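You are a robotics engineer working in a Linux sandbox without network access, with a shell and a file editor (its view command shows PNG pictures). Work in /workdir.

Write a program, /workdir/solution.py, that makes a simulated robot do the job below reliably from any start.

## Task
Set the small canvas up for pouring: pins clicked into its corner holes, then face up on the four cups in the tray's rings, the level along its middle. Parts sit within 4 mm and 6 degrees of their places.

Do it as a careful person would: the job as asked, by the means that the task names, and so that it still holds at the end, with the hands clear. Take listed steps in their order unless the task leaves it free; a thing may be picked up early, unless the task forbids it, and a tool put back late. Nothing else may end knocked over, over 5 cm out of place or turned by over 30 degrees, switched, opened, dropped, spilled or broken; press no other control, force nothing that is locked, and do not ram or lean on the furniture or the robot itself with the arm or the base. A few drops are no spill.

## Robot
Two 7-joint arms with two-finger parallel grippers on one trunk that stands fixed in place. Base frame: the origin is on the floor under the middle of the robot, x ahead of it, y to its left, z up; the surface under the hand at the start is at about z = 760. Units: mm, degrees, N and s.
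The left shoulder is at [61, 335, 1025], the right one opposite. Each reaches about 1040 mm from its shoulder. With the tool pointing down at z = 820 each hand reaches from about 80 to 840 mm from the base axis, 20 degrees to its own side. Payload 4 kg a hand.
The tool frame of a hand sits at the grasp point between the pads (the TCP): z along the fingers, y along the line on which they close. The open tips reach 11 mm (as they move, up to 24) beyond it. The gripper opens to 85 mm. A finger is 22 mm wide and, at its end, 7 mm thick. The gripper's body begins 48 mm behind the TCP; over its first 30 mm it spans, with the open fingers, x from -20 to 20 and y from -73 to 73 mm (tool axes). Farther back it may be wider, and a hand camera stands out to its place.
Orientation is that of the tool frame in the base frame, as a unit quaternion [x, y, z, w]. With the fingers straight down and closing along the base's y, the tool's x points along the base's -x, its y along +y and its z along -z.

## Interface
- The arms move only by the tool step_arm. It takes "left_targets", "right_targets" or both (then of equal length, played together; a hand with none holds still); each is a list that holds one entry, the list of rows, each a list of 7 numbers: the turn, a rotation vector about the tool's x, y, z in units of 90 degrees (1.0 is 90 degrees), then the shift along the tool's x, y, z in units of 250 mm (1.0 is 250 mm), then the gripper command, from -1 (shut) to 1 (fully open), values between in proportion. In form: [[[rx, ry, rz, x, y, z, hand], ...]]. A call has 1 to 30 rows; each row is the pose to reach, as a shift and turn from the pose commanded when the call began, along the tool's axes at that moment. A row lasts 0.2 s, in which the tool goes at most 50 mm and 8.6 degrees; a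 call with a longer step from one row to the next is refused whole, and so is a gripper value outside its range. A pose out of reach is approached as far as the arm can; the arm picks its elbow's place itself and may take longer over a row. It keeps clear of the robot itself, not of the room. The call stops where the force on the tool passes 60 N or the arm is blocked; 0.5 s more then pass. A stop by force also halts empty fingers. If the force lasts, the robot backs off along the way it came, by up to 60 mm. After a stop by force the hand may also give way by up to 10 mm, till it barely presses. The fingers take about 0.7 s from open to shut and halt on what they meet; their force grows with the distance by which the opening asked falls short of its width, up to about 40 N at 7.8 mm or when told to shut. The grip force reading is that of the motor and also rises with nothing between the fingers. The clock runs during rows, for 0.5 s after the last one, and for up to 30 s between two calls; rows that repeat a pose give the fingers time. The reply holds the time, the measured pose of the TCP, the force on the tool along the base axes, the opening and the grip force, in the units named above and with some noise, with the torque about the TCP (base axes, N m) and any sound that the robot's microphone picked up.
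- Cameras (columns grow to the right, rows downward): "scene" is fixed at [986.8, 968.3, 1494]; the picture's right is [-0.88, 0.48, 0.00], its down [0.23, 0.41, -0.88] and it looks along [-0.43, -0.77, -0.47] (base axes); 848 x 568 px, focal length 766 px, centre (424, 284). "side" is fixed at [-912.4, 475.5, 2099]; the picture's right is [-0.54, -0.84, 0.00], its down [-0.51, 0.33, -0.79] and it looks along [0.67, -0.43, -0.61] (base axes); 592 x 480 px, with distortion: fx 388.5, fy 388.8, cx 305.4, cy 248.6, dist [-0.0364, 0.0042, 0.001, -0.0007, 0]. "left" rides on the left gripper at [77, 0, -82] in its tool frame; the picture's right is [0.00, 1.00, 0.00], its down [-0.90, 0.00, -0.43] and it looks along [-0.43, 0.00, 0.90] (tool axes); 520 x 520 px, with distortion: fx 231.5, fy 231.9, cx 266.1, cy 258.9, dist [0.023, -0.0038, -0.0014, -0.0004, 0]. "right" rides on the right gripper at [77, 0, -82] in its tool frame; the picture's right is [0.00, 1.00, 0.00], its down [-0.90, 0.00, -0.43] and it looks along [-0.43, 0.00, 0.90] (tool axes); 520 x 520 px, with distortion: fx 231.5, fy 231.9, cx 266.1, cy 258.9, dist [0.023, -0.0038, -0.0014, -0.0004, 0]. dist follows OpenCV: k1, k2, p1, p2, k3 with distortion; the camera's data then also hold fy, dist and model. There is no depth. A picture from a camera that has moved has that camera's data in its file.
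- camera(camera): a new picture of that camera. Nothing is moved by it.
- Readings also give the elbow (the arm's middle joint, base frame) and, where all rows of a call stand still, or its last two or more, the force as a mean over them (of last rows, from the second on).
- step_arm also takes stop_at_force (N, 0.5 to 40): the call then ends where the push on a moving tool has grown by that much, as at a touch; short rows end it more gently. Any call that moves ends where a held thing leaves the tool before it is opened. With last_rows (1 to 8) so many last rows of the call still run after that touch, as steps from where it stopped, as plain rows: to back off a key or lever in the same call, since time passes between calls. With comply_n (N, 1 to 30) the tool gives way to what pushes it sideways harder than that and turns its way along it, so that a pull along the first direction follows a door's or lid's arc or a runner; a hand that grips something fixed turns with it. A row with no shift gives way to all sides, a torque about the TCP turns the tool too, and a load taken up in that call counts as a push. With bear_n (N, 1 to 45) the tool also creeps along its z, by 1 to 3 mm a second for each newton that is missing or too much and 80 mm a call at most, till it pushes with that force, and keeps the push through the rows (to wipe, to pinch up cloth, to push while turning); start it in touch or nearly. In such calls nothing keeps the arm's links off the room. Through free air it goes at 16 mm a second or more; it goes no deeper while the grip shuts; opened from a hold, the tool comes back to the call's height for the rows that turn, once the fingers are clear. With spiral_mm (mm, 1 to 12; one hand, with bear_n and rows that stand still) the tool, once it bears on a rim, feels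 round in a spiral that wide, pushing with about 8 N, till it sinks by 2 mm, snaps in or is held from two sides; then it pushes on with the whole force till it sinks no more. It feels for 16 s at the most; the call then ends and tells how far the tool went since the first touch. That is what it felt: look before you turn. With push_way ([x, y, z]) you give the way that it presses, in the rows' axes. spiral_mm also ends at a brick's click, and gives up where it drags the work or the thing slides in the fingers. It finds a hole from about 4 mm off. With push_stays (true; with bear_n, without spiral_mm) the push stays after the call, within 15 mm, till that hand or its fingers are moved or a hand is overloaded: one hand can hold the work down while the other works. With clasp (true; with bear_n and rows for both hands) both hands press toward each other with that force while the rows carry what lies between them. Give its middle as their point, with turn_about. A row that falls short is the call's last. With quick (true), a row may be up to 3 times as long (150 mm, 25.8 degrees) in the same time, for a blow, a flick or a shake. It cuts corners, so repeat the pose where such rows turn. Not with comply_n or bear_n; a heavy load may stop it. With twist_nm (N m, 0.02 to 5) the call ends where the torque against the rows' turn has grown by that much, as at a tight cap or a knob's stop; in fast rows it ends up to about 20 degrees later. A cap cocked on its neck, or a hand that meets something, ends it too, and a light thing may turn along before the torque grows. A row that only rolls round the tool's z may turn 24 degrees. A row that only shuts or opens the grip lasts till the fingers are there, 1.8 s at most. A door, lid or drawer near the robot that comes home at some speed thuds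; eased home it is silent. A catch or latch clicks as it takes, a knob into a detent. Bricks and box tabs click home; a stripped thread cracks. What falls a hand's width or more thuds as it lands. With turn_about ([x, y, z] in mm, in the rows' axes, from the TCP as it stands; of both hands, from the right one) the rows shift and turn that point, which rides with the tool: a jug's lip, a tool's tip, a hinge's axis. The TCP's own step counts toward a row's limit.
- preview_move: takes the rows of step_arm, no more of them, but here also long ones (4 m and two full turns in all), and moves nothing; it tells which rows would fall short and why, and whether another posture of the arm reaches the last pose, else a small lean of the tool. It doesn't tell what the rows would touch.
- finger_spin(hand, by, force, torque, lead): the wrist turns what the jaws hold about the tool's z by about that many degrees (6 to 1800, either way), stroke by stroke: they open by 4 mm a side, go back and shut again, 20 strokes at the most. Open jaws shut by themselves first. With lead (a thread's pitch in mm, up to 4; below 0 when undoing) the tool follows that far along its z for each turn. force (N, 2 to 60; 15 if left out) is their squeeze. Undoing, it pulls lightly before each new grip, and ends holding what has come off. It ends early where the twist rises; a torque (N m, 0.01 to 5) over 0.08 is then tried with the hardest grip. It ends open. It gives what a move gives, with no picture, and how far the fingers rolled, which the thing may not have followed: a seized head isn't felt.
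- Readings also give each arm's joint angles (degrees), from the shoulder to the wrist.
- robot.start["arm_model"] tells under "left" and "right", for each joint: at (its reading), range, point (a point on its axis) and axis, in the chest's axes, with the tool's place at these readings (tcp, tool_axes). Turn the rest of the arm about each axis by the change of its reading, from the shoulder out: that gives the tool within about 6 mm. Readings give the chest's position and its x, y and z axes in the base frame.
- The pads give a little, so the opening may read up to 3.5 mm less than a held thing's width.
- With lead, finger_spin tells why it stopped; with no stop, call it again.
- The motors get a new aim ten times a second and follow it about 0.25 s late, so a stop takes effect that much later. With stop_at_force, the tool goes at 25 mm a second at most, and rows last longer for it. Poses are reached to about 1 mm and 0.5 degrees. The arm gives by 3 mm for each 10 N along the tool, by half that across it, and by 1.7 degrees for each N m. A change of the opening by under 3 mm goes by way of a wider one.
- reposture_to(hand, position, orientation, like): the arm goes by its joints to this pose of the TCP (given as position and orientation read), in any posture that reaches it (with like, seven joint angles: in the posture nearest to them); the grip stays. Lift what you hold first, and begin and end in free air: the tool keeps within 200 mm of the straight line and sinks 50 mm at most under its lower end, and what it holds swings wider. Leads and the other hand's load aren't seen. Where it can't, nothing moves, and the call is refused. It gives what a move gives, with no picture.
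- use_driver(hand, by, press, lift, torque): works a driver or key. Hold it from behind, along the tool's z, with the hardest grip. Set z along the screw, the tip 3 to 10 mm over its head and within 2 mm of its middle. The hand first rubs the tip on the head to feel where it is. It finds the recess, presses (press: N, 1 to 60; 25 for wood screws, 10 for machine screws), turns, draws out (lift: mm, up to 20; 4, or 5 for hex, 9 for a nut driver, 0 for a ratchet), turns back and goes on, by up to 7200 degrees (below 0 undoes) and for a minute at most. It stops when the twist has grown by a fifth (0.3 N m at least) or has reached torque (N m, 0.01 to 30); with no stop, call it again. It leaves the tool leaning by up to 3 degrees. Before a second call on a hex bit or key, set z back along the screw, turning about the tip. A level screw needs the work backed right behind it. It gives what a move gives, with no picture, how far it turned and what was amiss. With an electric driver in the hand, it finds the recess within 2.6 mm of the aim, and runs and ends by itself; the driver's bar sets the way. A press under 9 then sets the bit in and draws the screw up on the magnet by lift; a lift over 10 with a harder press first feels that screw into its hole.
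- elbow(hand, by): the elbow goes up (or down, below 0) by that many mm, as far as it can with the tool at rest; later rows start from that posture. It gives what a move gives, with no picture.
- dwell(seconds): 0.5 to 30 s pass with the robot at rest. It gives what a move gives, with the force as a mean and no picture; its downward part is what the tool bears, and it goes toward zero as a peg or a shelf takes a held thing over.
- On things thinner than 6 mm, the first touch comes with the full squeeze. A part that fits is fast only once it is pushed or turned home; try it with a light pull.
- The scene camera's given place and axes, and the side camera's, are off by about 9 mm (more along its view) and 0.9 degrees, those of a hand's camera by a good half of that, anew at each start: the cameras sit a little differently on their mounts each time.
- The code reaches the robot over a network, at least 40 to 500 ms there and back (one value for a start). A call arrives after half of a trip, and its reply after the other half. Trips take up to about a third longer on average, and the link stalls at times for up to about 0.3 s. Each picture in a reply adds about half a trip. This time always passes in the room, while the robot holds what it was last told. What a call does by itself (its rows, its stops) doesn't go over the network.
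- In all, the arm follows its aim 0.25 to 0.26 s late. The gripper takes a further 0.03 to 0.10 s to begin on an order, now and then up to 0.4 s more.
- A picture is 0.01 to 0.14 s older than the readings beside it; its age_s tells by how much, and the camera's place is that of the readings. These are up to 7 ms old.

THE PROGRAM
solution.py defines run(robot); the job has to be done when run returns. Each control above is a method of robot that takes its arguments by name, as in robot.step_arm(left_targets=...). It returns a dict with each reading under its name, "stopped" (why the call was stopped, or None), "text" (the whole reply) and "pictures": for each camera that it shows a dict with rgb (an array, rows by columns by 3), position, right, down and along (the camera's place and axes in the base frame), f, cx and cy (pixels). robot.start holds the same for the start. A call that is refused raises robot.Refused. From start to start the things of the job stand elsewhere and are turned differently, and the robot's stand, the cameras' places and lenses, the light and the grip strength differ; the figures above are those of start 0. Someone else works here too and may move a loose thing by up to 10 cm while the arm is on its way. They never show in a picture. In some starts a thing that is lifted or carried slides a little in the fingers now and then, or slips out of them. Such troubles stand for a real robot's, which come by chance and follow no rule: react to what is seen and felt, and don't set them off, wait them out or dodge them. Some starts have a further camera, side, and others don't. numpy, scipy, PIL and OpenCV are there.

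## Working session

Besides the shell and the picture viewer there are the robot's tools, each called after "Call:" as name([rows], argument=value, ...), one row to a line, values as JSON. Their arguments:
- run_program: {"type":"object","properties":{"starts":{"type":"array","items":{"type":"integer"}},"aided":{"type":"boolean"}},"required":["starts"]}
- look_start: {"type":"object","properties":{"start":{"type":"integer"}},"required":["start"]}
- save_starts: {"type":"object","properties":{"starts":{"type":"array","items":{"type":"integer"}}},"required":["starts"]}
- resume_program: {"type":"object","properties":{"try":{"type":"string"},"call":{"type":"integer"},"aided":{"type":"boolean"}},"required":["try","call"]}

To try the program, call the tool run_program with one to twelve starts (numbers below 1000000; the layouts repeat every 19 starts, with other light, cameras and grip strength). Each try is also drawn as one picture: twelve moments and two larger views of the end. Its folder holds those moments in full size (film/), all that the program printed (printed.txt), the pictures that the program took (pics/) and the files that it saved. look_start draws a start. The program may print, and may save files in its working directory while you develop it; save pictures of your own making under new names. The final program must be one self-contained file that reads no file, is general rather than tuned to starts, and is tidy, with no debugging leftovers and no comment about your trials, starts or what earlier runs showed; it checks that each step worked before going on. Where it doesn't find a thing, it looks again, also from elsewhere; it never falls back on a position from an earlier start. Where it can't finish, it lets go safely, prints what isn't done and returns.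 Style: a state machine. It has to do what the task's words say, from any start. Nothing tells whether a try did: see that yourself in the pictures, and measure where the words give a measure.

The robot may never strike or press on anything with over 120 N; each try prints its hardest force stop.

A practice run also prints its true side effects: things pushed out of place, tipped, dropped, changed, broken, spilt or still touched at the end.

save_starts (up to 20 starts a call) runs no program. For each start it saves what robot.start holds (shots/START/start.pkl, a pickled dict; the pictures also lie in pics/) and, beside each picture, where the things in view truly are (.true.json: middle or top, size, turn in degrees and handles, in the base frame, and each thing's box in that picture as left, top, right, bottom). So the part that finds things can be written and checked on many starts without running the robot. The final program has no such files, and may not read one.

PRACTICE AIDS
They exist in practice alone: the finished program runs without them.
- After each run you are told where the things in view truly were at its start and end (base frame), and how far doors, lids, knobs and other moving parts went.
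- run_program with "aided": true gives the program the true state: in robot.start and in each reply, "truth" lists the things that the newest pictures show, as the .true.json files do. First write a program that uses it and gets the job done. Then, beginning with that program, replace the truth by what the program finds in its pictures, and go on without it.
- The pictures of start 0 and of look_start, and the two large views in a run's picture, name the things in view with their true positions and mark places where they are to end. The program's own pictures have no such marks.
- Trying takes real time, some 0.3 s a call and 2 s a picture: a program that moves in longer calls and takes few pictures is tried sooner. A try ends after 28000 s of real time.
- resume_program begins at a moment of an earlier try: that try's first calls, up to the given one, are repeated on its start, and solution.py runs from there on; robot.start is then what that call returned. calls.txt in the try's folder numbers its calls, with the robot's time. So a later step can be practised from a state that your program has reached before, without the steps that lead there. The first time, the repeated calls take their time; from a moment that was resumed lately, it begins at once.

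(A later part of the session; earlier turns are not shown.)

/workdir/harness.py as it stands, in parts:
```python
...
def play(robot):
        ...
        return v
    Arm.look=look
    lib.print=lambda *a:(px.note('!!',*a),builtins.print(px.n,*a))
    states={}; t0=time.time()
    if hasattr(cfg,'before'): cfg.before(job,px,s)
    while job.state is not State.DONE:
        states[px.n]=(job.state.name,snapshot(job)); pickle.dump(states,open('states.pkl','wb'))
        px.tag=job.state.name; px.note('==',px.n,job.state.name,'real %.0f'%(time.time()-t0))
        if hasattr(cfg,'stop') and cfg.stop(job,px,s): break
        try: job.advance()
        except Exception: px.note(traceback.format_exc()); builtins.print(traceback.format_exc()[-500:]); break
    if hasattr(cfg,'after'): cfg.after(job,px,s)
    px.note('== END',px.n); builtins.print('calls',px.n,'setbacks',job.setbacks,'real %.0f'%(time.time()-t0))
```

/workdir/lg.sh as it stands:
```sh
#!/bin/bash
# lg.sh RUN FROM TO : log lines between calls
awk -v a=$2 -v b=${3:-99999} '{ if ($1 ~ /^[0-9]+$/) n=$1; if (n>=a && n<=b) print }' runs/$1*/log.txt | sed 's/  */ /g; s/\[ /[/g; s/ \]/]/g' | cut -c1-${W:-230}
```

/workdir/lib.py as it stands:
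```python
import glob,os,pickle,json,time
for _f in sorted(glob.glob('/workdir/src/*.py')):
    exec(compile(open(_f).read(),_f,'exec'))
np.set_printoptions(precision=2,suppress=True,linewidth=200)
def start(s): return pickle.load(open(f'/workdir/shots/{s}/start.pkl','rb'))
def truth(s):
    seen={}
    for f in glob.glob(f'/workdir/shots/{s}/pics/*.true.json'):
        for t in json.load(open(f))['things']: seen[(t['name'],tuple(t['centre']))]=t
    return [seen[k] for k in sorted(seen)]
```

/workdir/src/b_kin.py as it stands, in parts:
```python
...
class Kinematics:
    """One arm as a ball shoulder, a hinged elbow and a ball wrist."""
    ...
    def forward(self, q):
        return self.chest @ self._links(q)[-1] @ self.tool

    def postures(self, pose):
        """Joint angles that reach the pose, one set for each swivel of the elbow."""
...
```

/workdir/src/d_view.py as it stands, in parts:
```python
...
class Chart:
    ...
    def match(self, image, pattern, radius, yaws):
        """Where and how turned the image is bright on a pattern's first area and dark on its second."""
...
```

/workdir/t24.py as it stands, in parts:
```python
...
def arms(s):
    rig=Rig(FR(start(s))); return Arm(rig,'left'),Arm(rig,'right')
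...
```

View /workdir/runs/019_start0/film.png

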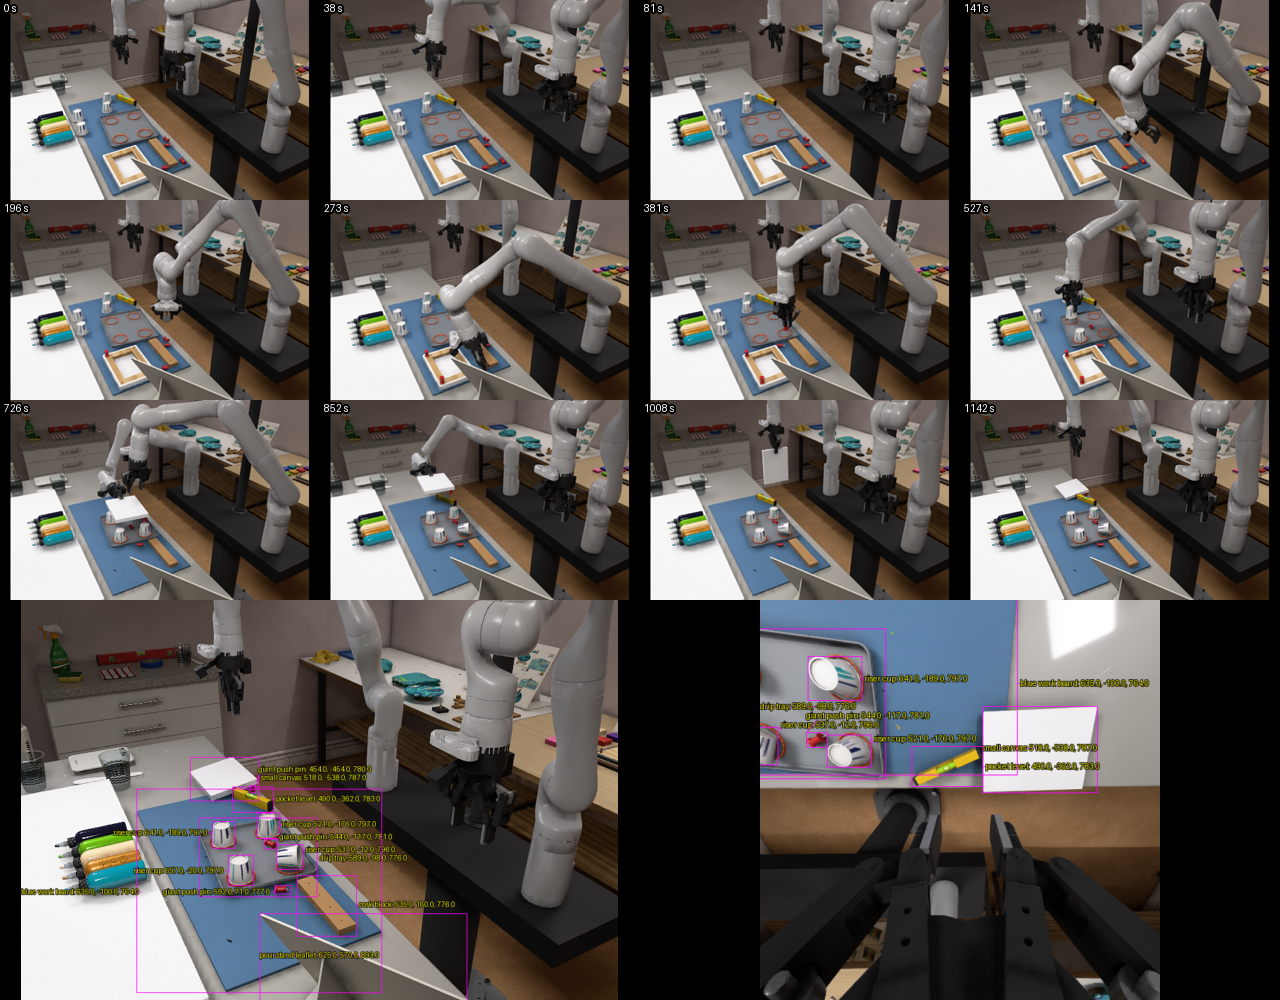

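```bash
cd /workdir; cat > cfg.py <<'E'
CALL=0; TRY=''
def stop(job,px,s): return False
E
cat > st.sh <<'E'
#!/bin/bash
# states and setbacks of runs
for d in runs/$1*; do echo -n "$d: "; grep -E "^(==|!!)" $d/log.txt | grep -v CHOOSE | sed 's/ real.*//; s/^== //' | tr '\n' ';' | sed 's/PICK_/p/g; s/PLACE_/l/g; s/SEAT_/s/g; s/_CANVAS//g'; echo; done
E
chmod +x st.sh
```

```text
(no output)
```

Call:
run_program(starts=[0,3,4,6], aided=true)

```text
start 0: the program ran to its end; ended at 7307 s after 3424 calls; force stops 0; side effects: none; picture: runs/020_start0/film.png
truly, at the start (base frame, mm): drip tray middle [589.0, -98.0, 776.0], turned 84.0 degrees; riser cup middle [622.0, -312.0, 793.0], turned -63.0 degrees; riser cup middle [584.0, -428.0, 793.0], turned 99.0 degrees; riser cup middle [797.0, -166.0, 793.0], turned -78.0 degrees; riser cup middle [784.0, -298.0, 793.0], turned -71.0 degrees; small canvas middle [695.0, 173.0, 777.0], turned -90.0 degrees; pocket level middle [490.0, -362.0, 783.0], turned 114.0 degrees; giant push pin middle [477.0, 84.0, 777.0], turned -164.0 degrees; giant push pin middle [490.0, 131.0, 777.0], turned 60.0 degrees; giant push pin middle [568.0, 254.0, 777.0], turned 70.0 degrees; giant push pin middle [491.0, 247.0, 777.0], turned -179.0 degrees; cork block middle [535.0, 160.0, 776.0], turned -90.0 degrees; blue work board middle [635.0, -100.0, 764.0], turned -90.0 degrees
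truly, at the end (base frame, mm): drip tray middle [593.0, -100.0, 776.0], turned 85.0 degrees; riser cup middle [659.0, -18.0, 797.0], turned -62.0 degrees; riser cup middle [645.0, -189.0, 797.0], turned 91.0 degrees; riser cup middle [729.0, -245.0, 793.0], turned -174.0 degrees; riser cup middle [540.0, -8.0, 797.0], turned -74.0 degrees; small canvas middle [533.0, -284.0, 811.0], turned 83.0 degrees; pocket level middle [490.0, -362.0, 783.0], turned 114.0 degrees; giant push pin middle [482.0, -192.0, 802.0], turned -147.0 degrees; giant push pin middle [601.0, -205.0, 792.0], turned -128.0 degrees; pour stand leaflet middle [625.0, 570.0, 893.0], turned -60.0 degrees; cork block middle [536.0, 160.0, 776.0], turned -90.0 degrees; blue work board middle [635.0, -100.0, 764.0], turned -90.0 degrees; paint cup middle [810.0, -675.0, 816.0], turned -70.0 degrees
truly, parts that move: dark blue paint bottle nozzle turns from 0 (shut) to 180 (open) degrees: 0 at the start, 0 to 0 on the way, 0 at the end
3221 REGRIP_CANVAS: the canvas has slipped out of the right hand
3256 PLACE_CUP: the cup isn't where the fingers took it
3322 PICK_CUP: a cup isn't in sight
3362 PICK_CUP: a cup isn't in sight
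3405 PICK_CUP: a cup isn't in sight
3418 PICK_CUP: a cup isn't in sight
3424 Not done: cups in the rings, canvas on the cups, level on the canvas
calls 3424 setbacks 6 real 8904

start 3: the program ran to its end; ended at 14939 s after 7692 calls; force stops 0; side effects: none; picture: runs/020_start3/film.png
truly, at the start (base frame, mm): drip tray middle [620.0, 50.0, 776.0], turned -90.0 degrees; riser cup middle [527.0, -166.0, 793.0], turned -142.0 degrees; riser cup middle [544.0, -350.0, 790.0], turned -96.0 degrees; riser cup middle [696.0, -156.0, 793.0], turned -133.0 degrees; riser cup middle [729.0, -341.0, 791.0], turned -52.0 degrees; small canvas middle [670.0, 326.0, 777.0], turned 93.0 degrees; pocket level middle [386.0, -33.0, 769.0], turned -103.0 degrees; giant push pin middle [450.0, 277.0, 777.0], turned -1.0 degrees; giant push pin middle [419.0, 472.0, 769.0], turned 49.0 degrees; giant push pin middle [535.0, 332.0, 777.0], turned -126.0 degrees; giant push pin middle [461.0, -33.0, 777.0], turned -30.0 degrees; blue work board middle [585.0, 50.0, 764.0], turned -90.0 degrees; cork block middle [485.0, 310.0, 776.0], turned -90.0 degrees; teal paint bottle middle [874.0, 142.0, 870.0], turned -91.0 degrees; gold paint bottle middle [873.0, 97.0, 870.0], turned -91.0 degrees; cream paint bottle middle [874.0, 53.0, 870.0], turned -91.0 degrees
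truly, at the end (base frame, mm): drip tray middle [619.0, 50.0, 776.0], turned -90.0 degrees; riser cup middle [671.0, -71.0, 804.0], turned -178.0 degrees; riser cup middle [565.0, -71.0, 804.0], turned -144.0 degrees; riser cup middle [678.0, 137.0, 797.0], turned -133.0 degrees; riser cup middle [559.0, 138.0, 797.0], turned -53.0 degrees; small canvas middle [461.0, -434.0, 795.0], turned 85.0 degrees; pocket level middle [386.0, -33.0, 769.0], turned -103.0 degrees; cork block middle [485.0, 310.0, 776.0], turned -90.0 degrees; pour stand leaflet middle [577.0, 722.0, 893.0], turned -59.0 degrees; paint cup middle [760.0, -525.0, 816.0], turned -70.0 degrees
162 TURN_PIN: the pin has slipped out of the left hand
326 PASS_CANVAS: the left arm stopped in row 7 (left hand): the held thing left the tool; the commanded pose is now the measured one
7646 LAY_CANVAS: a cup has left its ring
7662 PICK_CUP: a cup isn't in sight
7674 PICK_CUP: a cup isn't in sight
7686 PICK_CUP: a cup isn't in sight
7692 Not done: cups in the rings, canvas on the cups, level on the canvas
calls 7692 setbacks 6 real 19993

start 4: the program ran to its end; ended at 11010 s after 5606 calls; force stops 0; side effects: none; picture: runs/020_start4/film.png
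truly, at the start (base frame, mm): drip tray middle [670.0, 0.0, 776.0], turned -90.0 degrees; riser cup middle [604.0, -195.0, 793.0], turned -106.0 degrees; riser cup middle [566.0, -351.0, 793.0], turned 151.0 degrees; riser cup middle [779.0, -208.0, 793.0], turned 95.0 degrees; riser cup middle [744.0, -353.0, 793.0], turned -177.0 degrees; small canvas middle [727.0, 310.0, 777.0], turned 84.0 degrees; pocket level middle [457.0, -179.0, 775.0], turned -93.0 degrees; giant push pin middle [501.0, 156.0, 777.0], turned -171.0 degrees; giant push pin middle [489.0, 57.0, 777.0], turned -103.0 degrees; giant push pin middle [585.0, 175.0, 777.0], turned 153.0 degrees; giant push pin middle [484.0, 328.0, 777.0], turned 4.0 degrees; cork block middle [535.0, 260.0, 776.0], turned -90.0 degrees; blue work board middle [635.0, 0.0, 764.0], turned -90.0 degrees
truly, at the end (base frame, mm): drip tray middle [670.0, 0.0, 776.0], turned -90.0 degrees; riser cup middle [730.0, 86.0, 797.0], turned -121.0 degrees; riser cup middle [609.0, -85.0, 797.0], turned 150.0 degrees; riser cup middle [729.0, -84.0, 797.0], turned 95.0 degrees; riser cup middle [611.0, 88.0, 797.0], turned -177.0 degrees; small canvas middle [510.0, -486.0, 795.0], turned 78.0 degrees; pocket level middle [457.0, -179.0, 775.0], turned -93.0 degrees; giant push pin middle [552.0, -582.0, 779.0], turned -20.0 degrees; giant push pin middle [434.0, -558.0, 779.0], turned 23.0 degrees; giant push pin middle [586.0, -415.0, 779.0], turned 90.0 degrees; giant push pin middle [468.0, -391.0, 779.0], turned 24.0 degrees; teal paint bottle middle [924.0, 92.0, 870.0], turned -91.0 degrees; gold paint bottle middle [923.0, 47.0, 870.0], turned -91.0 degrees; cream paint bottle middle [924.0, 3.0, 870.0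], turned -91.0 degrees; green paint bottle middle [923.0, -41.0, 870.0], turned -91.0 degrees; teal paint bottle cap middle [981.0, 91.0, 870.0], turned -91.0 degrees
truly, parts that move: dark blue paint bottle nozzle turns from 0 (shut) to 180 (open) degrees: 0 at the start, 0 to 0 on the way, 0 at the end
78 SEAT_PIN: the left arm fell short of [737. 404. 848.]
190 SEAT_PIN: the pin has slipped out of the left hand
5425 LAY_CANVAS: a cup has left its ring
5467 PICK_CUP: the cup is no longer where it was seen
5559 LAY_CANVAS: the tray is out of reach
5600 LAY_CANVAS: the tray is out of reach
5606 Not done: canvas on the cups, level on the canvas
calls 5606 setbacks 6 real 13764

start 6: the program ran to its end; ended at 309 s after 137 calls; force stops 0; side effects: push pin is still touched; picture: runs/020_start6/film.png
truly, at the start (base frame, mm): drip tray middle [605.0, -3.0, 776.0], turned -90.0 degrees; riser cup middle [444.0, -1.0, 793.0], turned 98.0 degrees; riser cup middle [488.0, -323.0, 793.0], turned -28.0 degrees; riser cup middle [663.0, -216.0, 793.0], turned 113.0 degrees; riser cup middle [680.0, -420.0, 785.0], turned -58.0 degrees; small canvas middle [682.0, 238.0, 777.0], turned -5.0 degrees; pocket level middle [420.0, -147.0, 783.0], turned -84.0 degrees; giant push pin middle [399.0, 175.0, 771.0], turned 73.0 degrees; giant push pin middle [457.0, 379.0, 774.0], turned -176.0 degrees; giant push pin middle [419.0, 85.0, 777.0], turned -45.0 degrees; giant push pin middle [510.0, 207.0, 777.0], turned -170.0 degrees; cork block middle [472.0, 258.0, 776.0], turned -90.0 degrees; blue work board middle [570.0, -2.0, 764.0], turned -90.0 degrees
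truly, at the end (base frame, mm): drip tray middle [605.0, -3.0, 776.0], turned -90.0 degrees; riser cup middle [444.0, -1.0, 793.0], turned 98.0 degrees; riser cup middle [488.0, -323.0, 793.0], turned -28.0 degrees; riser cup middle [663.0, -216.0, 793.0], turned 113.0 degrees; riser cup middle [680.0, -420.0, 785.0], turned -58.0 degrees; small canvas middle [682.0, 238.0, 777.0], turned -5.0 degrees; pocket level middle [420.0, -147.0, 783.0], turned -84.0 degrees; giant push pin middle [731.0, 298.0, 1041.0], turned 68.0 degrees; giant push pin middle [457.0, 379.0, 774.0], turned -176.0 degrees; giant push pin middle [763.0, 171.0, 793.0], turned 36.0 degrees; giant push pin middle [510.0, 207.0, 777.0], turned -170.0 degrees; teal paint bottle middle [874.0, 92.0, 870.0], turned -91.0 degrees; stand cup middle [838.0, 423.0, 786.0], turned -80.0 degrees; gold paint bottle middle [873.0, 47.0, 870.0], turned -91.0 degrees; teal paint bottle cap middle [931.0, 91.0, 870.0], turned -91.0 degrees; teal paint bottle nozzle middle [949.0, 90.0, 870.0], turned to 0.0 degrees (shut 0.0, open 180.0)
truly, parts that move: teal paint bottle nozzle turns from 0 (shut) to 180 (open) degrees: 0 at the start, 0 to 0 on the way, 0 at the end
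118 SEAT_PIN: reposture_to was refused: it found no way there; nothing moved
120 SURVEY: reposture_to was refused: it found no way there; nothing moved
122 SURVEY: reposture_to was refused: it found no way there; nothing moved
124 SURVEY: reposture_to was refused: it found no way there; nothing moved
126 SURVEY: reposture_to was refused: it found no way there; nothing moved
128 SURVEY: reposture_to was refused: it found no way there; nothing moved
129 While letting go: reposture_to was refused: it found no way there; nothing moved
130 Not done: pins in the canvas, cups in the rings, canvas on the cups, level on the canvas
calls 130 setbacks 6 real 261
```

```bash
cd /workdir; ./st.sh 020 | cut -c1-700; n=$(grep -m1 "LAY_CANVAS real" runs/020_start0/log.txt | awk '{print $2}'); W=165 ./lg.sh 020_start0 $((n+14)) $((n+40))
```

```text
runs/020_start0: 0 SURVEY;49 pPIN;64 sPIN;83 pPIN;99 sPIN;116 pPIN;130 TURN_PIN;136 pPIN;151 sPIN;167 pPIN;181 TURN_PIN;187 pPIN;201 sPIN;219 pCUP;236 lCUP;246 pCUP;259 lCUP;271 pCUP;284 lCUP;297 pCUP;310 lCUP;322 LIFT;337 PASS;351 LAY;373 CHECK;381 REGRIP;391 LAY;412 CHECK;421 REGRIP;428 LAY;450 CHECK;459 REGRIP;466 LAY;492 CHECK;501 REGRIP;509 LAY;531 CHECK;540 REGRIP;548 LAY;570 CHECK;579 REGRIP;587 LAY;613 CHECK;622 REGRIP;630 LAY;657 CHECK;666 REGRIP;674 LAY;700 CHECK;709 REGRIP;717 LAY;741 CHECK;750 REGRIP;757 LAY;778 CHECK;787 REGRIP;796 LAY;820 CHECK;829 REGRIP;836 LAY;856 CHECK;865 REGRIP;872 LAY;897 CHECK;906 REGRIP;913 LAY;934 CHECK;943 REGRIP;950 LAY;975 CHECK;984 REGRIP;991 LAY;
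runs/020_start3: 0 SURVEY;50 pPIN;62 sPIN;81 pPIN;95 sPIN;110 pPIN;126 sPIN;146 pPIN;160 TURN_PIN;!! TURN_PIN: the pin has slipped out of the left hand;162 RECOVER;165 SURVEY;185 pPIN;200 sPIN;215 pCUP;226 lCUP;240 pCUP;252 lCUP;264 pCUP;279 lCUP;291 pCUP;302 lCUP;314 LIFT;325 PASS;!! PASS: the left arm stopped in row 7 (left hand): the held thing left the tool; the commanded pose is now the measured one;326 RECOVER;329 SURVEY;349 LIFT;362 PASS;374 LAY;398 CHECK;405 REGRIP;412 LAY;435 CHECK;443 REGRIP;449 LAY;469 CHECK;476 REGRIP;484 LAY;509 CHECK;517 REGRIP;523 LAY;543 CHECK;550 REGRIP;557 LAY;579 CHECK;587 REGRIP;594 LAY;615 CHECK;622 REGRIP;629 LAY;651 CHECK;659 REGRIP;665 LAY;685 CHECK;6
runs/020_start4: 0 SURVEY;47 pPIN;60 sPIN;!! sPIN: the left arm fell short of [737. 404. 848.];78 RECOVER;79 SURVEY;99 TURN_PIN;105 pPIN;117 sPIN;130 pPIN;143 sPIN;159 pPIN;177 sPIN;!! sPIN: the pin has slipped out of the left hand;190 RECOVER;193 SURVEY;214 PRESS_PIN;219 pPIN;233 TURN_PIN;239 pPIN;252 sPIN;270 pCUP;283 lCUP;296 pCUP;307 lCUP;318 pCUP;332 lCUP;348 pCUP;361 lCUP;372 LIFT;383 PASS;396 LAY;418 CHECK;426 REGRIP;432 LAY;454 CHECK;462 REGRIP;468 LAY;488 CHECK;496 REGRIP;502 LAY;522 CHECK;530 REGRIP;536 LAY;562 CHECK;570 REGRIP;576 LAY;596 CHECK;604 REGRIP;610 LAY;630 CHECK;638 REGRIP;644 LAY;664 CHECK;672 REGRIP;678 LAY;698 CHECK;706 REGRIP;712 LAY;732 CHECK;740 REGRIP;747 LAY;767
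runs/020_start6: 0 SURVEY;51 pPIN;64 sPIN;84 PRESS_PIN;90 pPIN;107 sPIN;!! sPIN: reposture_to was refused: it found no way there; nothing moved;118 RECOVER;119 SURVEY;!! SURVEY: reposture_to was refused: it found no way there; nothing moved;120 RECOVER;121 SURVEY;!! SURVEY: reposture_to was refused: it found no way there; nothing moved;122 RECOVER;123 SURVEY;!! SURVEY: reposture_to was refused: it found no way there; nothing moved;124 RECOVER;125 SURVEY;!! SURVEY: reposture_to was refused: it found no way there; nothing moved;126 RECOVER;127 SURVEY;!! SURVEY: reposture_to was refused: it found no way there; nothing moved;128 GIVE_UP;!! While letting go: reposture_to was refused: it found no 
365 camera left #88 LAY_CANVAS
 T held canvas err(own axes) [0.27 -0.14 -0.35] true yaw/tilt -95.0 180 mine <589.1 -98.3 866.7 y84.4 e0.1 z179.9>
366 step l 14 t746 [604.2 -11.6 1021.5] yaw-100 z12 F [0.1 -0.2 0.] w 50.2 0.0 [21 48 -17 41 2 88 68] 
367 camera left #89 LAY_CANVAS
 T held canvas err(own axes) [0.27 -0.14 -0.35] true yaw/tilt -95.0 180 mine <589.1 -98.3 866.7 y84.4 e0.1 z179.9>
 > refit canvas_face_shape from <589.1 -98.3 866.7 y84.4 e0.1 z179.9> [<588.8 -98.3 866.5 y84.5 e0.1 z179.9> 0.93]
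368 step r 2 t747 [580.4 -197. 861.7] yaw-2 z90 F [0.5 -1.1 0.6] w 18.1 40.1 [-28 75 -15 80 -64 87 62] 
369 step r 2 t749 [580.9 -197. 862.5] yaw-2 z90 F [-0.4 -0.2 -0.2] w 18.1 40.1 [-28 75 -15 81 -64 87 62] 
370 step r 2 t750 [579.5 -196.9 855.5] yaw-2 z90 F [-0.4 0.9 -0.5] w 18.1 39.6 [-28 76 -15 80 -64 87 62] 
371 step r 3 t752 [579.6 -196.8 856.5] yaw-2 z91 F [-0.1 0.1 -0.2] w 35.7 0.1 [-28 76 -15 80 -64 87 63] 
372 step r 6 t754 [578.4 -246.7 856.5] yaw-2 z91 F [0. -0.6 -0.7] w 35.7 0.1 [-32 77 -14 76 -61 92 60] 
373 step r 5 t756 [578.8 -248. 946.] yaw-2 z91 F [0.3 0.2 0.4] w 35.7 0.0 [-33 66 -16 81 -62 93 54] 
== 373 CHECK real 649
374 step r 19 t760 [401.7 -410.2 1060.4] yaw0 z0 F [1. 0.1 -0.4] w 35.7 0.1 [-10 6 4 97 0 77 14] 
375 step l 5 t762 [604.8 -12.5 1021.2] yaw-100 z12 F [0.4 -0.2 -0.1] w 50.2 0.0 [21 48 -17 40 2 89 68] 
376 camera left #90 CHECK
377 step l 12 t766 [561.6 -107.7 1041.8] yaw-160 z25 F [0. -0.3 0.1] w 50.2 0.0 [47 46 -13 44 33 84 103] 
378 camera left #91 CHECK
379 step l 14 t770 [524.7 -60.4 1017.3] yaw-102 z20 F [0.4 0.4 -0.2] w 50.2 0.1 [40 30 -8 75 16 59 49] 
380 step l 14 t774 [495.6 -21.4 996.2] yaw-40 z25 F [-0.2 0. -0.3] w 50.2 0.1 [39 21 1 96 -2 38 3] 
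381 camera left #92 CHECK
 > refit canvas_face_shape from <588.5 -97.7 855.2 y84.3 e0.1 z179.9> [<589.1 -98.0 854.2 y84.3 e-0.1 z179.8> 0.97]
== 381 CHOOSE real 662
== 381 REGRIP_CANVAS real 662
382 step l 12 t778 [400. 412.6 1061.2] yaw-0 z0 F [1.2 -0.5 0.5] w 50.2 0.1 [7 6 24 98 -2 76 17] 
383 step r 17 t782 [504.2 -333.4 950.5] yaw-94 z45 F [-0.3 0. 0.] w 44.5 0.1 [-13 46 15 73 -36 101 -53] 
384 step r 16 t786 [596. -266.6 855.3] yaw-171 z90 F [-0.1 -0.3 0.] w 44.2 0.0 [-26 83 -9 54 -59 107 -131] 
385 step r 3 t788 [592.4 -230.3 855.6] yaw-171 z90 F [0.4 -0.1 0.] w 44.2 0.0 [-24 81 -10 59 -60 103 -130] 
386 step r 5 t790 [584.4 -198.5 851.7] yaw-171 z90 F [-0.2 0.3 0.1] w 44.2 0.1 [-22 80 -10 64 -60 99 -127] 
387 step r 2 t791 [585. -196.2 853.6] yaw-171 z90 F [-0.3 -0.5 -1.3] w 44.2 0.1 [-22 80 -11 64 -60 100 -127] 
388 step r 2 t792 [586.9 -196.9 855.] yaw-171 z90 F [0. 0.3 -0.8] w 44.4 0.0 [-22 80 -11 64 -61 100 -127] 
389 step r 2 t794 [585.2 -197.1 854.7] yaw-171 z90 F [0.1 -0.2 -0.4] w 43.9 0.0 [-22 80 -11 65 -61 99 -127] 
390 step r 3 t796 [585.2 -197.1 855.2] yaw-171 z90 F [0.2 0.2 0.8] w 18.2 40.2 [-22 79 -11 65 -61 99 -127] 
391 step r 3 t797 [585.6 -197.2 873.4] yaw-171 z90 F [-0.7 0.1 -1.7] w 18.2 39.8 [-22 77 -11 66 -61 99 -128] 
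== 391 LAY_CANVAS real 677
```

```bash
cd /workdir; sed -i "s/        if hasattr(cfg,'stop') and cfg.stop(job,px,s): break/        if hasattr(cfg,'stop') and cfg.stop(job,px,s) or px.n>800 or time.time()-t0>2000: break/" harness.py; grep -n "px.n>800" harness.py | cut -c1-60; echo S3; W=190 ./lg.sh 020_start3 154 162;  W=190 ./lg.sh 020_start3 322 326; grep -n "find_canvas" runs/020_start3/log.txt | head -3; echo S4; W=190 ./lg.sh 020_start4 64 79;  W=250 ./lg.sh 020_start4 182 190; W=190 ./lg.sh 020_start4 214 219
```

```text
54:        if hasattr(cfg,'stop') and cfg.stop(job,px,s) or 
S3
154 step l 18 t305 [439.1 278.5 842.7] yaw-96 z23 F [0.1 -0.1 -0.] w 25.0 0.2 [-27 27 -23 127 -31 21 130] 
155 camera left #42 PICK_PIN
 > fit from <449.7 270.7 776.7 y88.1 e0.9 z0.9> [<449.9 271.1 776.6 y88.4 e1.4 z1.4> 0.77]
156 step l 5 t307 [439.4 280.4 813.2] yaw-97 z23 F [-0.3 -0.5 0.] w 25.0 0.0 [-29 32 -26 129 -32 14 132] 
157 step l 2 t308 [438.9 278.6 812.1] yaw-96 z23 F [0.1 -0.1 0.2] w 25.0 0.1 [-29 33 -26 128 -32 14 132] 
158 step l 3 t310 [439.1 279.1 798.5] yaw-97 z23 F [0.1 -0.5 0.8] w 25.0 0.2 [-30 36 -27 129 -32 11 133] 
159 step l 3 t311 [440.7 279.3 800.7] yaw-97 z23 F [1.7 -0.4 3.9] w 16.0 32.1 [-30 35 -27 129 -32 11 134] 
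160 step l 3 t312 [439.2 278.7 828.] yaw-97 z23 F [-0.1 -0.1 -1.] w 16.0 31.9 [-28 30 -24 128 -33 18 133] 
== 160 TURN_PIN real 285
161 step l 18 t317 [480. 200.2 842.9] yaw-49 z16 F [-0.4 0.9 -0.8] w 16.0 31.8 [8 31 3 110 -28 39 66] 
162 step l 18 t321 [525.2 109.7 842.6] yaw3 z2 F [-0.6 0. 0.4] w 11.7 31.9 [45 42 31 90 -22 53 -10] 
!! TURN_PIN: the pin has slipped out of the left hand
== 162 RECOVER real 292
322 step l 5 t588 [609.3 322.6 810.3] yaw-87 z0 F [-0.1 0.1 0.6] w 50.2 0.2 [6 46 10 83 -9 51 93] 
323 step l 3 t590 [609.7 322.5 796.1] yaw-88 z0 F [0.4 -0.2 -0.2] w 50.2 0.1 [6 48 9 83 -9 50 94] 
324 step l 3 t591 [609.6 322.7 796.4] yaw-88 z0 F [-0.4 0.1 0.4] w 31.9 31.5 [6 48 9 83 -9 50 94] 
325 step l 3 t592 [610.1 323.8 808.5] yaw-88 z0 F [0.4 0.6 -1.5] w 31.9 32.0 [6 47 9 82 -9 52 94] 
== 325 PASS_CANVAS real 523
326 step l 14 t595 [589.1 315.1 871.2] yaw-88 z0 F [0.6 -0.1 2.] w 0.2 24.4 [7 39 10 84 -8 57 93] 7 : the held thing left the tool 
!! PASS_CANVAS: the left arm stopped in row 7 (left hand): the held thing left the tool; the commanded pose is now the measured one
== 326 RECOVER real 526
56:   > find_canvas_back   <670.1 326.6 777.1 y92.8 e0.2 z0.2>
243:   > find_canvas_back   <668.9 326.2 777.0 y92.8 e0.2 z0.3>
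473:   > find_canvas_back   <667.9 325.9 777.2 y92.1 e0.3 z0.3>
S4
64 camera left #23 SEAT_PIN
 T held pin err(own axes) [0.42 -0.3 -0.13] true yaw/tilt 41.0 19 mine <649.4 374.5 873.1 y141.3 e-70.3 z70.3>
 > refit canvas_back_shape from <726.3 309.9 776.6 y84.1 e0.3 z0.3> [<726.9 310.0 777.1 y84.0 e0.1 z0.1> 0.99]
65 step l 18 t152 [698. 395.4 1011.8] yaw-21 z37 F [-0.1 -0.6 -0.5] w 16.4 20.6 [-29 34 -14 78 -29 50 58] 
66 step l 18 t156 [736.8 404. 846.3] yaw-16 z45 F [0.2 -0.4 0.] w 16.4 21.1 [-38 52 -36 98 -33 -2 72] 
67 step l 10 t158 [737. 404.8 1060.] yaw-16 z45 F [-0.1 -0.4 -0.6] w 16.4 21.3 [-22 28 -10 85 -32 32 52] 
68 repo l 0 t162 [399.5 410. 1060.5] yaw0 z0 F [0.4 -0.7 0.5] w 16.4 20.6 [-12 6 2 98 0 77 13] 
69 step l 16 t166 [550.8 407.5 1039.5] yaw-11 z34 F [0.3 -1. 1.] w 16.4 20.9 [-31 25 -2 86 -35 74 57] 
70 step l 15 t169 [691. 404.2 1020.] yaw-11 z45 F [-0.1 -0.1 0.] w 16.4 20.6 [-27 29 -7 90 -50 41 71] 
71 step l 15 t173 [737.9 402.5 847.6] yaw-15 z45 F [-0.2 0.2 -0.2] w 16.4 20.9 [-39 53 -39 98 -54 -4 94] 
72 step l 10 t175 [737.9 403.5 1060.4] yaw-15 z45 F [0. -0.3 0.3] w 16.4 21.4 [-14 27 2 85 -43 34 60] 
73 repo l 0 t179 [399.3 410. 1059.7] yaw-0 z0 F [-0.4 -0.7 -0.3] w 16.4 20.2 [-12 6 2 98 0 76 14] 
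74 step l 15 t183 [545.3 408.9 1040.3] yaw-11 z33 F [-0.3 0.7 -0.9] w 16.4 20.7 [-30 24 0 86 -35 74 56] 
75 step l 15 t186 [689.5 405.7 1020.6] yaw-10 z45 F [0.5 0. 0.3] w 16.4 20.3 [-27 29 -6 91 -51 41 72] 
76 step l 15 t190 [737.9 405.7 848.6] yaw-15 z45 F [0.4 -0. -0.3] w 16.4 20.5 [-39 52 -38 98 -56 -3 95] 
77 step l 10 t193 [736.9 405. 1060.7] yaw-15 z45 F [-1.1 0.4 -0.1] w 16.4 20.5 [-15 27 2 85 -42 34 59] 
78 repo l 0 t196 [399.2 410.3 1060.5] yaw-0 z0 F [-0.2 -0.1 -1.2] w 16.4 21.2 [-11 6 3 98 0 76 14] 
!! SEAT_PIN: the left arm fell short of [737. 404. 848.]
== 78 RECOVER real 161
79 step r 3 t197 [402.1 -410.7 1061.7] yaw-0 z1 F [-0. 0.3 -0.2] w 85.2 0.1 [-35 8 -25 96 4 77 9] 
== 79 SURVEY real 162
182 step l 15 t392 [643.4 369.5 876.5] yaw-3 z5 F [-1. 0.3 -1.1] w 16.4 20.7 [-2 44 0 74 5 60 2] 
183 step l 15 t395 [644.8 357.3 859.6] yaw29 z32 F [-0.9 0.3 -0.6] w 16.4 21.4 [28 50 26 79 16 54 -53] 
184 step l 14 t398 [646.7 347.1 846.4] yaw60 z55 F [-0.1 -0.1 0.1] w 16.4 20.6 [54 63 53 96 20 30 -102] 
185 camera left #53 SEAT_PIN
 T held pin err(own axes) [-0.2 -0.36 -0.03] true yaw/tilt 49.0 1 mine <656.3 363.8 833.8 y-140.6 e-89.9 z89.9>
 > refit held_pin_shape from <656.3 363.8 833.8 y-140.6 e-89.9 z89.9> [<656.7 364.6 834.0 y-120.2 e-88.2 z88.2> 0.85]
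 > fit <lambda> from <727.1 309.5 777.3 y83.9 e0.1 z0.3> [<726.8 309.6 777.3 y83.9 e0.1 z0.3> 0.79]
186 step l 2 t400 [666.2 382.6 843.7] yaw61 z57 F [-0.2 0.1 -0.3] w 16.4 20.6 [50 65 54 96 20 26 -102] 
187 step l 3 t401 [665.4 383.7 827.1] yaw60 z57 F [-0.6 0. 0.2] w 16.4 21.1 [50 67 54 95 20 25 -103] 
188 step l 2 t402 [666.1 383.3 826.2] yaw60 z57 F [1.1 0.2 -0.1] w 16.4 21.0 [50 68 54 95 20 25 -103] 
189 step l 3 t404 [666.3 385.3 811.5] yaw60 z57 F [-1.5 1.1 8.3] w 16.4 20.3 [50 70 54 95 19 24 -104] 
190 step l 4 t405 [667.3 383.9 809.7] yaw61 z57 F [-0.9 -0.4 0.4] w 0.0 17.1 [50 70 54 95 18 24 -104] 3 : as much as was asked 
!! SEAT_PIN: the pin has slipped out of the left hand
== 190 RECOVER real 355
214 step r 8 t438 [400.9 -410. 1060.3] yaw-0 z0 F [0.2 0.7 0.5] w 85.2 0.0 [-13 6 1 97 0 77 14] 
 > find_canvas_back <718.6 315.6 776.9 y78.8 e0.2 z0.2>
 > find_tray <667.5 0.0 776.0 y90.0 e0.0 z0.0>
 > fit tray_shape from <667.5 0.0 776.0 y90.0 e0.0 z0.0> [<668.8 0.0 776.0 y90.0 e0.0 z0.0> 0.93]
 > find_cups [[<603.0 -195.1 792.4 y-0.0 e-0.3 z0.4> 0.80] [<743.8 -352.8 792.7 y0.0 e-0.8 z0.9> 0.79] [<778.0 -208.0 792.3 y-0.0 e-0.1 z0.2> 0.77] [<566.2 -351.1 792.8 y-0.0 e0.2 z0.2> 0.75
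 > fit from <760.8 220.1 799.7 y-180.0 e-90.0 z90.0> [<761.4 220.0 799.5 y56.1 e-89.8 z90.1> 0.99]
 > fit from <643.1 243.4 799.6 y-180.0 e-90.0 z90.0> [<643.1 243.4 799.6 y-180.0 e-90.0 z90.0> 0.00]
 > fit from <794.1 387.8 800.2 y-180.0 e-90.0 z90.0> [<795.0 388.2 799.0 y155.7 e-89.0 z89.1> 1.44]
 > fit from <676.3 411.1 800.1 y-180.0 e-90.0 z90.0> [<676.7 412.4 804.2 y-87.0 e-87.7 z90.1> 0.81]
 > find_pins [<498.6 162.5 776.6 y-81.7 e0.9 z0.9>]
 > find_cork from <718.6 315.6 776.9 y78.8 e0.2 z0.2> <534.0 260.5 776.0 y89.6 e0.0 z0.0>
 > find_level <455.5 -178.2 775.6 y87.2 e-0.5 z0.5>
== 214 CHOOSE real 392
== 214 PRESS_PIN real 392
215 step l 12 t454 [566.3 410.8 956.8] yaw70 z4 F [-0.6 0.5 2.1] w 0.3 16.8 [15 35 37 81 -17 70 -48] 
216 step l 11 t457 [675.8 410.9 857.] yaw120 z0 F [-0.2 0.1 -0.2] w 0.3 16.9 [10 56 41 61 -34 74 -93] 
217 step l 2 t458 [676.3 411.8 850.7] yaw120 z0 F [0.1 0. -0.1] w 0.3 17.3 [10 56 42 62 -36 73 -92] 
218 step l 5 t460 [679. 414.1 833.] yaw120 z1 F [-1.5 -0.3 3.7] w 0.3 16.3 [10 58 42 63 -37 71 -91] 4 : as much as was asked {'heard': 'snap'}
219 step l 3 t461 [680.1 413.8 876.9] yaw120 z1 F [0.5 0.2 -0.5] w 0.3 17.4 [10 55 42 60 -35 76 -93] 
== 219 CHOOSE real 403
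== 219 PICK_PIN real 403
```

```bash
cd /workdir; W=250 ./lg.sh 020_start6 69 90;  W=190 ./lg.sh 020_start6 110 120; du -sh runs; df -h . | tail -1
```

```text
69 camera left #23 SEAT_PIN
 T held pin err(own axes) [-0.24 0.1 -0.74] true yaw/tilt 2.0 18 mine <665.3 337.8 872.7 y99.5 e-70.4 z70.4>
 > refit canvas_back_shape from <682.2 238.4 776.9 y175.1 e0.1 z0.1> [<682.1 237.8 777.4 y175.0 e0.0 z0.1> 0.98]
70 step l 11 t180 [694.6 274.9 869.7] yaw-64 z41 F [0.5 0. 0.5] w 16.5 43.0 [-29 57 -32 70 -18 54 87] 
71 step l 11 t183 [719.9 213.3 848.7] yaw-45 z44 F [-0.1 0. -0.3] w 16.5 42.4 [-25 53 -36 92 -29 13 81] 
72 camera left #24 SEAT_PIN
 T held pin err(own axes) [-0.09 0.15 -0.94] true yaw/tilt 36.0 2 mine <732.5 200.7 833.9 y126.5 e-89.7 z89.7>
 > refit held_pin_shape from <732.5 200.7 833.9 y126.5 e-89.7 z89.7> [<732.6 200.4 834.0 y-40.7 e-89.5 z90.5> 1.00]
 > fit <lambda> from <682.1 237.8 777.4 y175.0 e0.0 z0.1> [<682.7 238.0 777.4 y175.0 e0.0 z0.1> 1.00]
73 step l 2 t185 [749.2 182.1 846.6] yaw-45 z44 F [-0.8 -0.6 0.] w 16.5 43.3 [-18 55 -32 86 -29 15 77] 
74 step l 3 t186 [750.3 183.5 829.2] yaw-45 z43 F [0.2 0.3 0.2] w 16.5 43.0 [-18 56 -31 86 -28 14 78] 
75 step l 2 t188 [750.2 185.2 829.1] yaw-45 z44 F [-0.1 1. -0.9] w 16.5 42.9 [-19 57 -32 86 -28 14 78] 
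76 step l 2 t189 [749.6 183.9 828.] yaw-45 z44 F [-0.1 -0.4 -0.3] w 16.5 42.8 [-19 57 -32 86 -28 14 78] 
77 step l 2 t190 [749.8 184. 828.2] yaw-45 z44 F [0.1 0.3 0.] w 16.5 42.9 [-19 57 -32 86 -28 14 78] 
78 step l 2 t191 [750.8 183.5 829.5] yaw-45 z44 F [-0.4 -1.3 0.3] w 16.5 42.8 [-18 57 -32 86 -28 14 78] 
79 step l 2 t193 [749.6 183.3 828.8] yaw-45 z44 F [0.1 -0.6 0.3] w 16.5 42.7 [-18 56 -32 86 -29 14 78] 
80 step l 2 t194 [749.7 183.6 828.8] yaw-45 z44 F [-1.3 0.5 -0.5] w 16.5 42.7 [-18 56 -32 86 -29 14 78] 
81 step l 3 t196 [751.9 183.2 815.1] yaw-45 z44 F [0.2 0.7 5.] w 16.5 43.1 [-19 59 -34 86 -28 12 79] 
82 step l 4 t198 [752.1 182.4 815.7] yaw-45 z44 F [-1.1 0.4 2.1] w 16.5 42.2 [-19 59 -34 86 -27 12 79] 3 : as much as was asked 
83 step l 3 t199 [750.5 183.7 812.7] yaw-45 z44 F [-0. -0.2 0.7] w 30.0 0.1 [-19 59 -33 86 -27 13 78] 
84 step l 3 t201 [750.5 183.3 857.8] yaw-45 z43 F [-0.5 0.2 0.9] w 30.0 0.0 [-17 53 -30 84 -28 18 74] 
== 84 CHOOSE real 168
== 84 PRESS_PIN real 168
85 step l 15 t205 [759.5 177. 902.6] yaw-22 z26 F [0.9 -0.8 -0.7] w 0.0 32.8 [2 50 -4 61 -21 52 30] 
86 step l 14 t208 [768. 170.1 858.2] yaw0 z12 F [0. -0.1 1.5] w 0.0 33.3 [19 59 14 47 -11 63 -9] 
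87 step l 2 t210 [769.3 171. 851.5] yaw0 z12 F [0.3 0.4 0.4] w 0.0 33.5 [19 59 14 47 -11 63 -9] 
88 step l 2 t211 [768. 170.3 851.8] yaw0 z12 F [0.4 0.5 0.1] w 0.0 33.3 [19 59 14 47 -11 63 -9] 
89 step l 5 t214 [775.4 171.6 832.9] yaw0 z13 F [-0.3 0.8 2.] w 0.0 33.3 [19 60 14 48 -11 59 -8] 5 : as much as was asked {'heard': 'snap'}
90 step l 3 t215 [775.7 172.8 877.9] yaw0 z13 F [-0.1 -0.6 0.3] w 0.0 33.1 [18 58 14 45 -10 65 -9] 
== 90 CHOOSE real 180
== 90 PICK_PIN real 180
110 step l 20 t262 [662.9 349.2 892.4] yaw-80 z25 F [0.4 -0.3 0.1] w 16.8 42.6 [-20 49 -12 66 -17 67 99] 
111 camera left #30 SEAT_PIN
 T held pin err(own axes) [-0.07 0.47 0.69] true yaw/tilt 10.0 22 mine <664.9 337.5 873.3 y100.6 e-70.3 z70.3>
 > refit canvas_back_shape from <682.7 238.0 777.4 y175.0 e0.0 z0.1> [<682.4 237.9 777.5 y175.1 e0.0 z0.0> 0.92]
112 step l 15 t266 [692.8 323.1 921.9] yaw-45 z41 F [0.6 0.5 -0.3] w 16.8 42.3 [-27 45 -16 79 -37 51 87] 
113 step l 15 t270 [716. 306.8 846.] yaw-16 z45 F [0.3 0.2 0.] w 16.8 42.8 [-33 53 -45 106 -47 -18 81] 
114 step l 10 t273 [716.2 307.5 1060.4] yaw-16 z45 F [0.1 0.1 -0.8] w 16.8 43.0 [3 23 12 93 -44 28 54] 
115 repo l 0 t277 [399.5 409.9 1060.1] yaw0 z0 F [-0.2 -0.7 0.4] w 16.8 42.9 [-10 6 3 98 0 76 14] 
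116 step l 20 t282 [569.1 352.5 944.7] yaw-9 z40 F [-0.5 0.2 -0.7] w 16.8 42.3 [-32 32 -9 99 -44 56 68] 
117 step l 19 t287 [714.6 304.8 847.4] yaw-15 z45 F [0. 0. 0.] w 16.8 42.8 [-40 62 -62 105 -61 -30 104] 
118 step l 10 t290 [714.5 303. 1061.6] yaw-15 z45 F [0.1 -0.4 0.3] w 16.8 42.7 [-46 45 -78 91 -113 -40 147] 
REFUSED reposture_to it found no way there; nothing moved
!! SEAT_PIN: reposture_to was refused: it found no way there; nothing moved
== 118 RECOVER real 243
119 step r 3 t291 [401.3 -409.7 1060.4] yaw-0 z0 F [0.2 0.1 0.2] w 85.6 0.1 [3 6 18 98 -2 76 15] 
== 119 SURVEY real 244
120 step l 2 t293 [714.4 303. 1061.4] yaw-15 z45 F [0.1 -0.1 -0.1] w 16.8 42.5 [-46 45 -78 91 -113 -40 147] 
REFUSED reposture_to it found no way there; nothing moved
!! SURVEY: reposture_to was refused: it found no way there; nothing moved
== 120 RECOVER real 245
2.0G	runs
/dev/vda        252G  3.5G   78G   5% /
```

```bash
cd /workdir; rm -rf runs/020_start*/pics/[1-9]???_* 2>/dev/null; ls runs/020_start0/pics | head -8 | tr '\n' ' '; cat > t33.py <<'E'
from t24 import *
import re
Kinematics.SWIVELS=np.arange(-90,91,3.)
rows=[]
for run,s in(('018_start0',0),('018_start2',2),('020_start3',3),('020_start4',4),('020_start6',6)):
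    L,R=arms(s); tag=''
    for ln in open(f'runs/{run}/log.txt'):
        if ln.startswith('=='): tag=ln.split()[2] if len(ln.split())>2 else ''
        m=re.match(r'(\d+) step ([lr]) (\d+) .*w [\d.]+ [-\d.]+ \[([^\]]*)\]',ln)
        if m and int(m[1])<400 and int(m[3])>8:
            q=np.array(m[4].split(),float); a=L if m[2]=='l' else R; P=a.kin.forward(q); Q=a.kin.postures(P)
            if Q is None: continue
            i=np.abs(Q[:,:4]-q[:4]).sum(1).argmin(); rows.append((s,int(m[1]),Kinematics.SWIVELS[i],q[4],q[5],Q[30,4],Q[30,5],Q[23:38,5].min()))
r=np.array(rows); print('swivel pct',np.percentile(r[:,2],[1,10,50,90,99])); print(r[r[:,4]<28].round().astype(int))
E
python t33.py; grep -h "snap" runs/018_start*/log.txt runs/020_start[034]/log.txt | sed 's/  */ /g' | awk '{print $1,$4,$9,$10,$11,$12,$13,$14,$15,$16,$17,$18}' | head -24
```

```text
000_left.json 000_left.png 000_right.json 000_right.png 000_scene.json 000_scene.png 000_side.json 000_side.png swivel pct [-30. -15.   3.  24.  51.]
[[   2   92    3  121   25  119   27   13]
 [   3  102  -21  -57   22  -79   38   21]
 [   3  154  -12  -31   21  -51   28   18]
 [   4   66  -27  -33   -2 -101   22    5]
 [   4   71  -30  -54   -4 -103   22    5]
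 [   4   76  -30  -56   -3 -101   22    4]
 [   6   71  -27  -29   13  -78   32   17]
 [   6  113  -33  -47  -18 -131   19   11]
 [   6  117  -51  -61  -30 -128   18   10]
 [   6  118  -51 -113  -40  -33   26   22]]
80 4 ] yaw46 z47 F [ 0.4 0. -1. ] w
115 4 yaw61 z57 F [ 0.6 0. -1.1] w 17.0 39.8
167 4 yaw61 z46 F [ 0.4 -0.8 -1.2] w 16.8 39.5
214 4 yaw60 z45 F [-0.4 0.1 -1.4] w 16.4 39.7 [
82 4 yaw60 z55 F [-0.6 -0.1 -1.2] w 16.2 21.4 [
121 4 yaw61 z56 F [ 0.5 -0.5 -1.1] w 16.4 21.7
171 4 yaw60 z46 F [-0.3 -0.7 -0.4] w 16.5 21.8 [
201 4 yaw90 z56 F [0.1 0.8 1.4] w 16.8 21.7 [
81 4 yaw46 z42 F [ 0.1 0.5 -0.1] w 17.1 39.4
114 4 ] yaw61 z56 F [-0.6 0.6 -0.3] w 16.8 39.8
165 4 ] yaw60 z46 F [-0.3 -0.4 -1.1] w 16.2 39.5
217 4 ] yaw60 z46 F [-0.1 0.4 -0.5] w 16.5 40.6
79 4 yaw-60 z47 F [-0.3 0.3 -1.4] w 16.3 31.7 [-30
108 4 yaw-31 z45 F [-0.1 -1.1 -1.5] w 16.3 31.5 [-42
144 4 yaw75 z56 F [-1.5 0. -0.2] w 16.6 32.0 [
213 4 yaw75 z46 F [ 0.6 0.5 -0.6] w 16.5 31.5
128 4 yaw61 z46 F [-0.7 -0.5 0. ] w 16.3 21.0
157 4 yaw60 z47 F [-0.3 0.6 -0.9] w 16.6 20.8 [
218 5 ] yaw120 z1 F [-1.5 -0.3 3.7] w 0.3 16.3
268 4 yaw75 z58 F [ 0.2 0.5 -0.2] w 16.4 20.9
```

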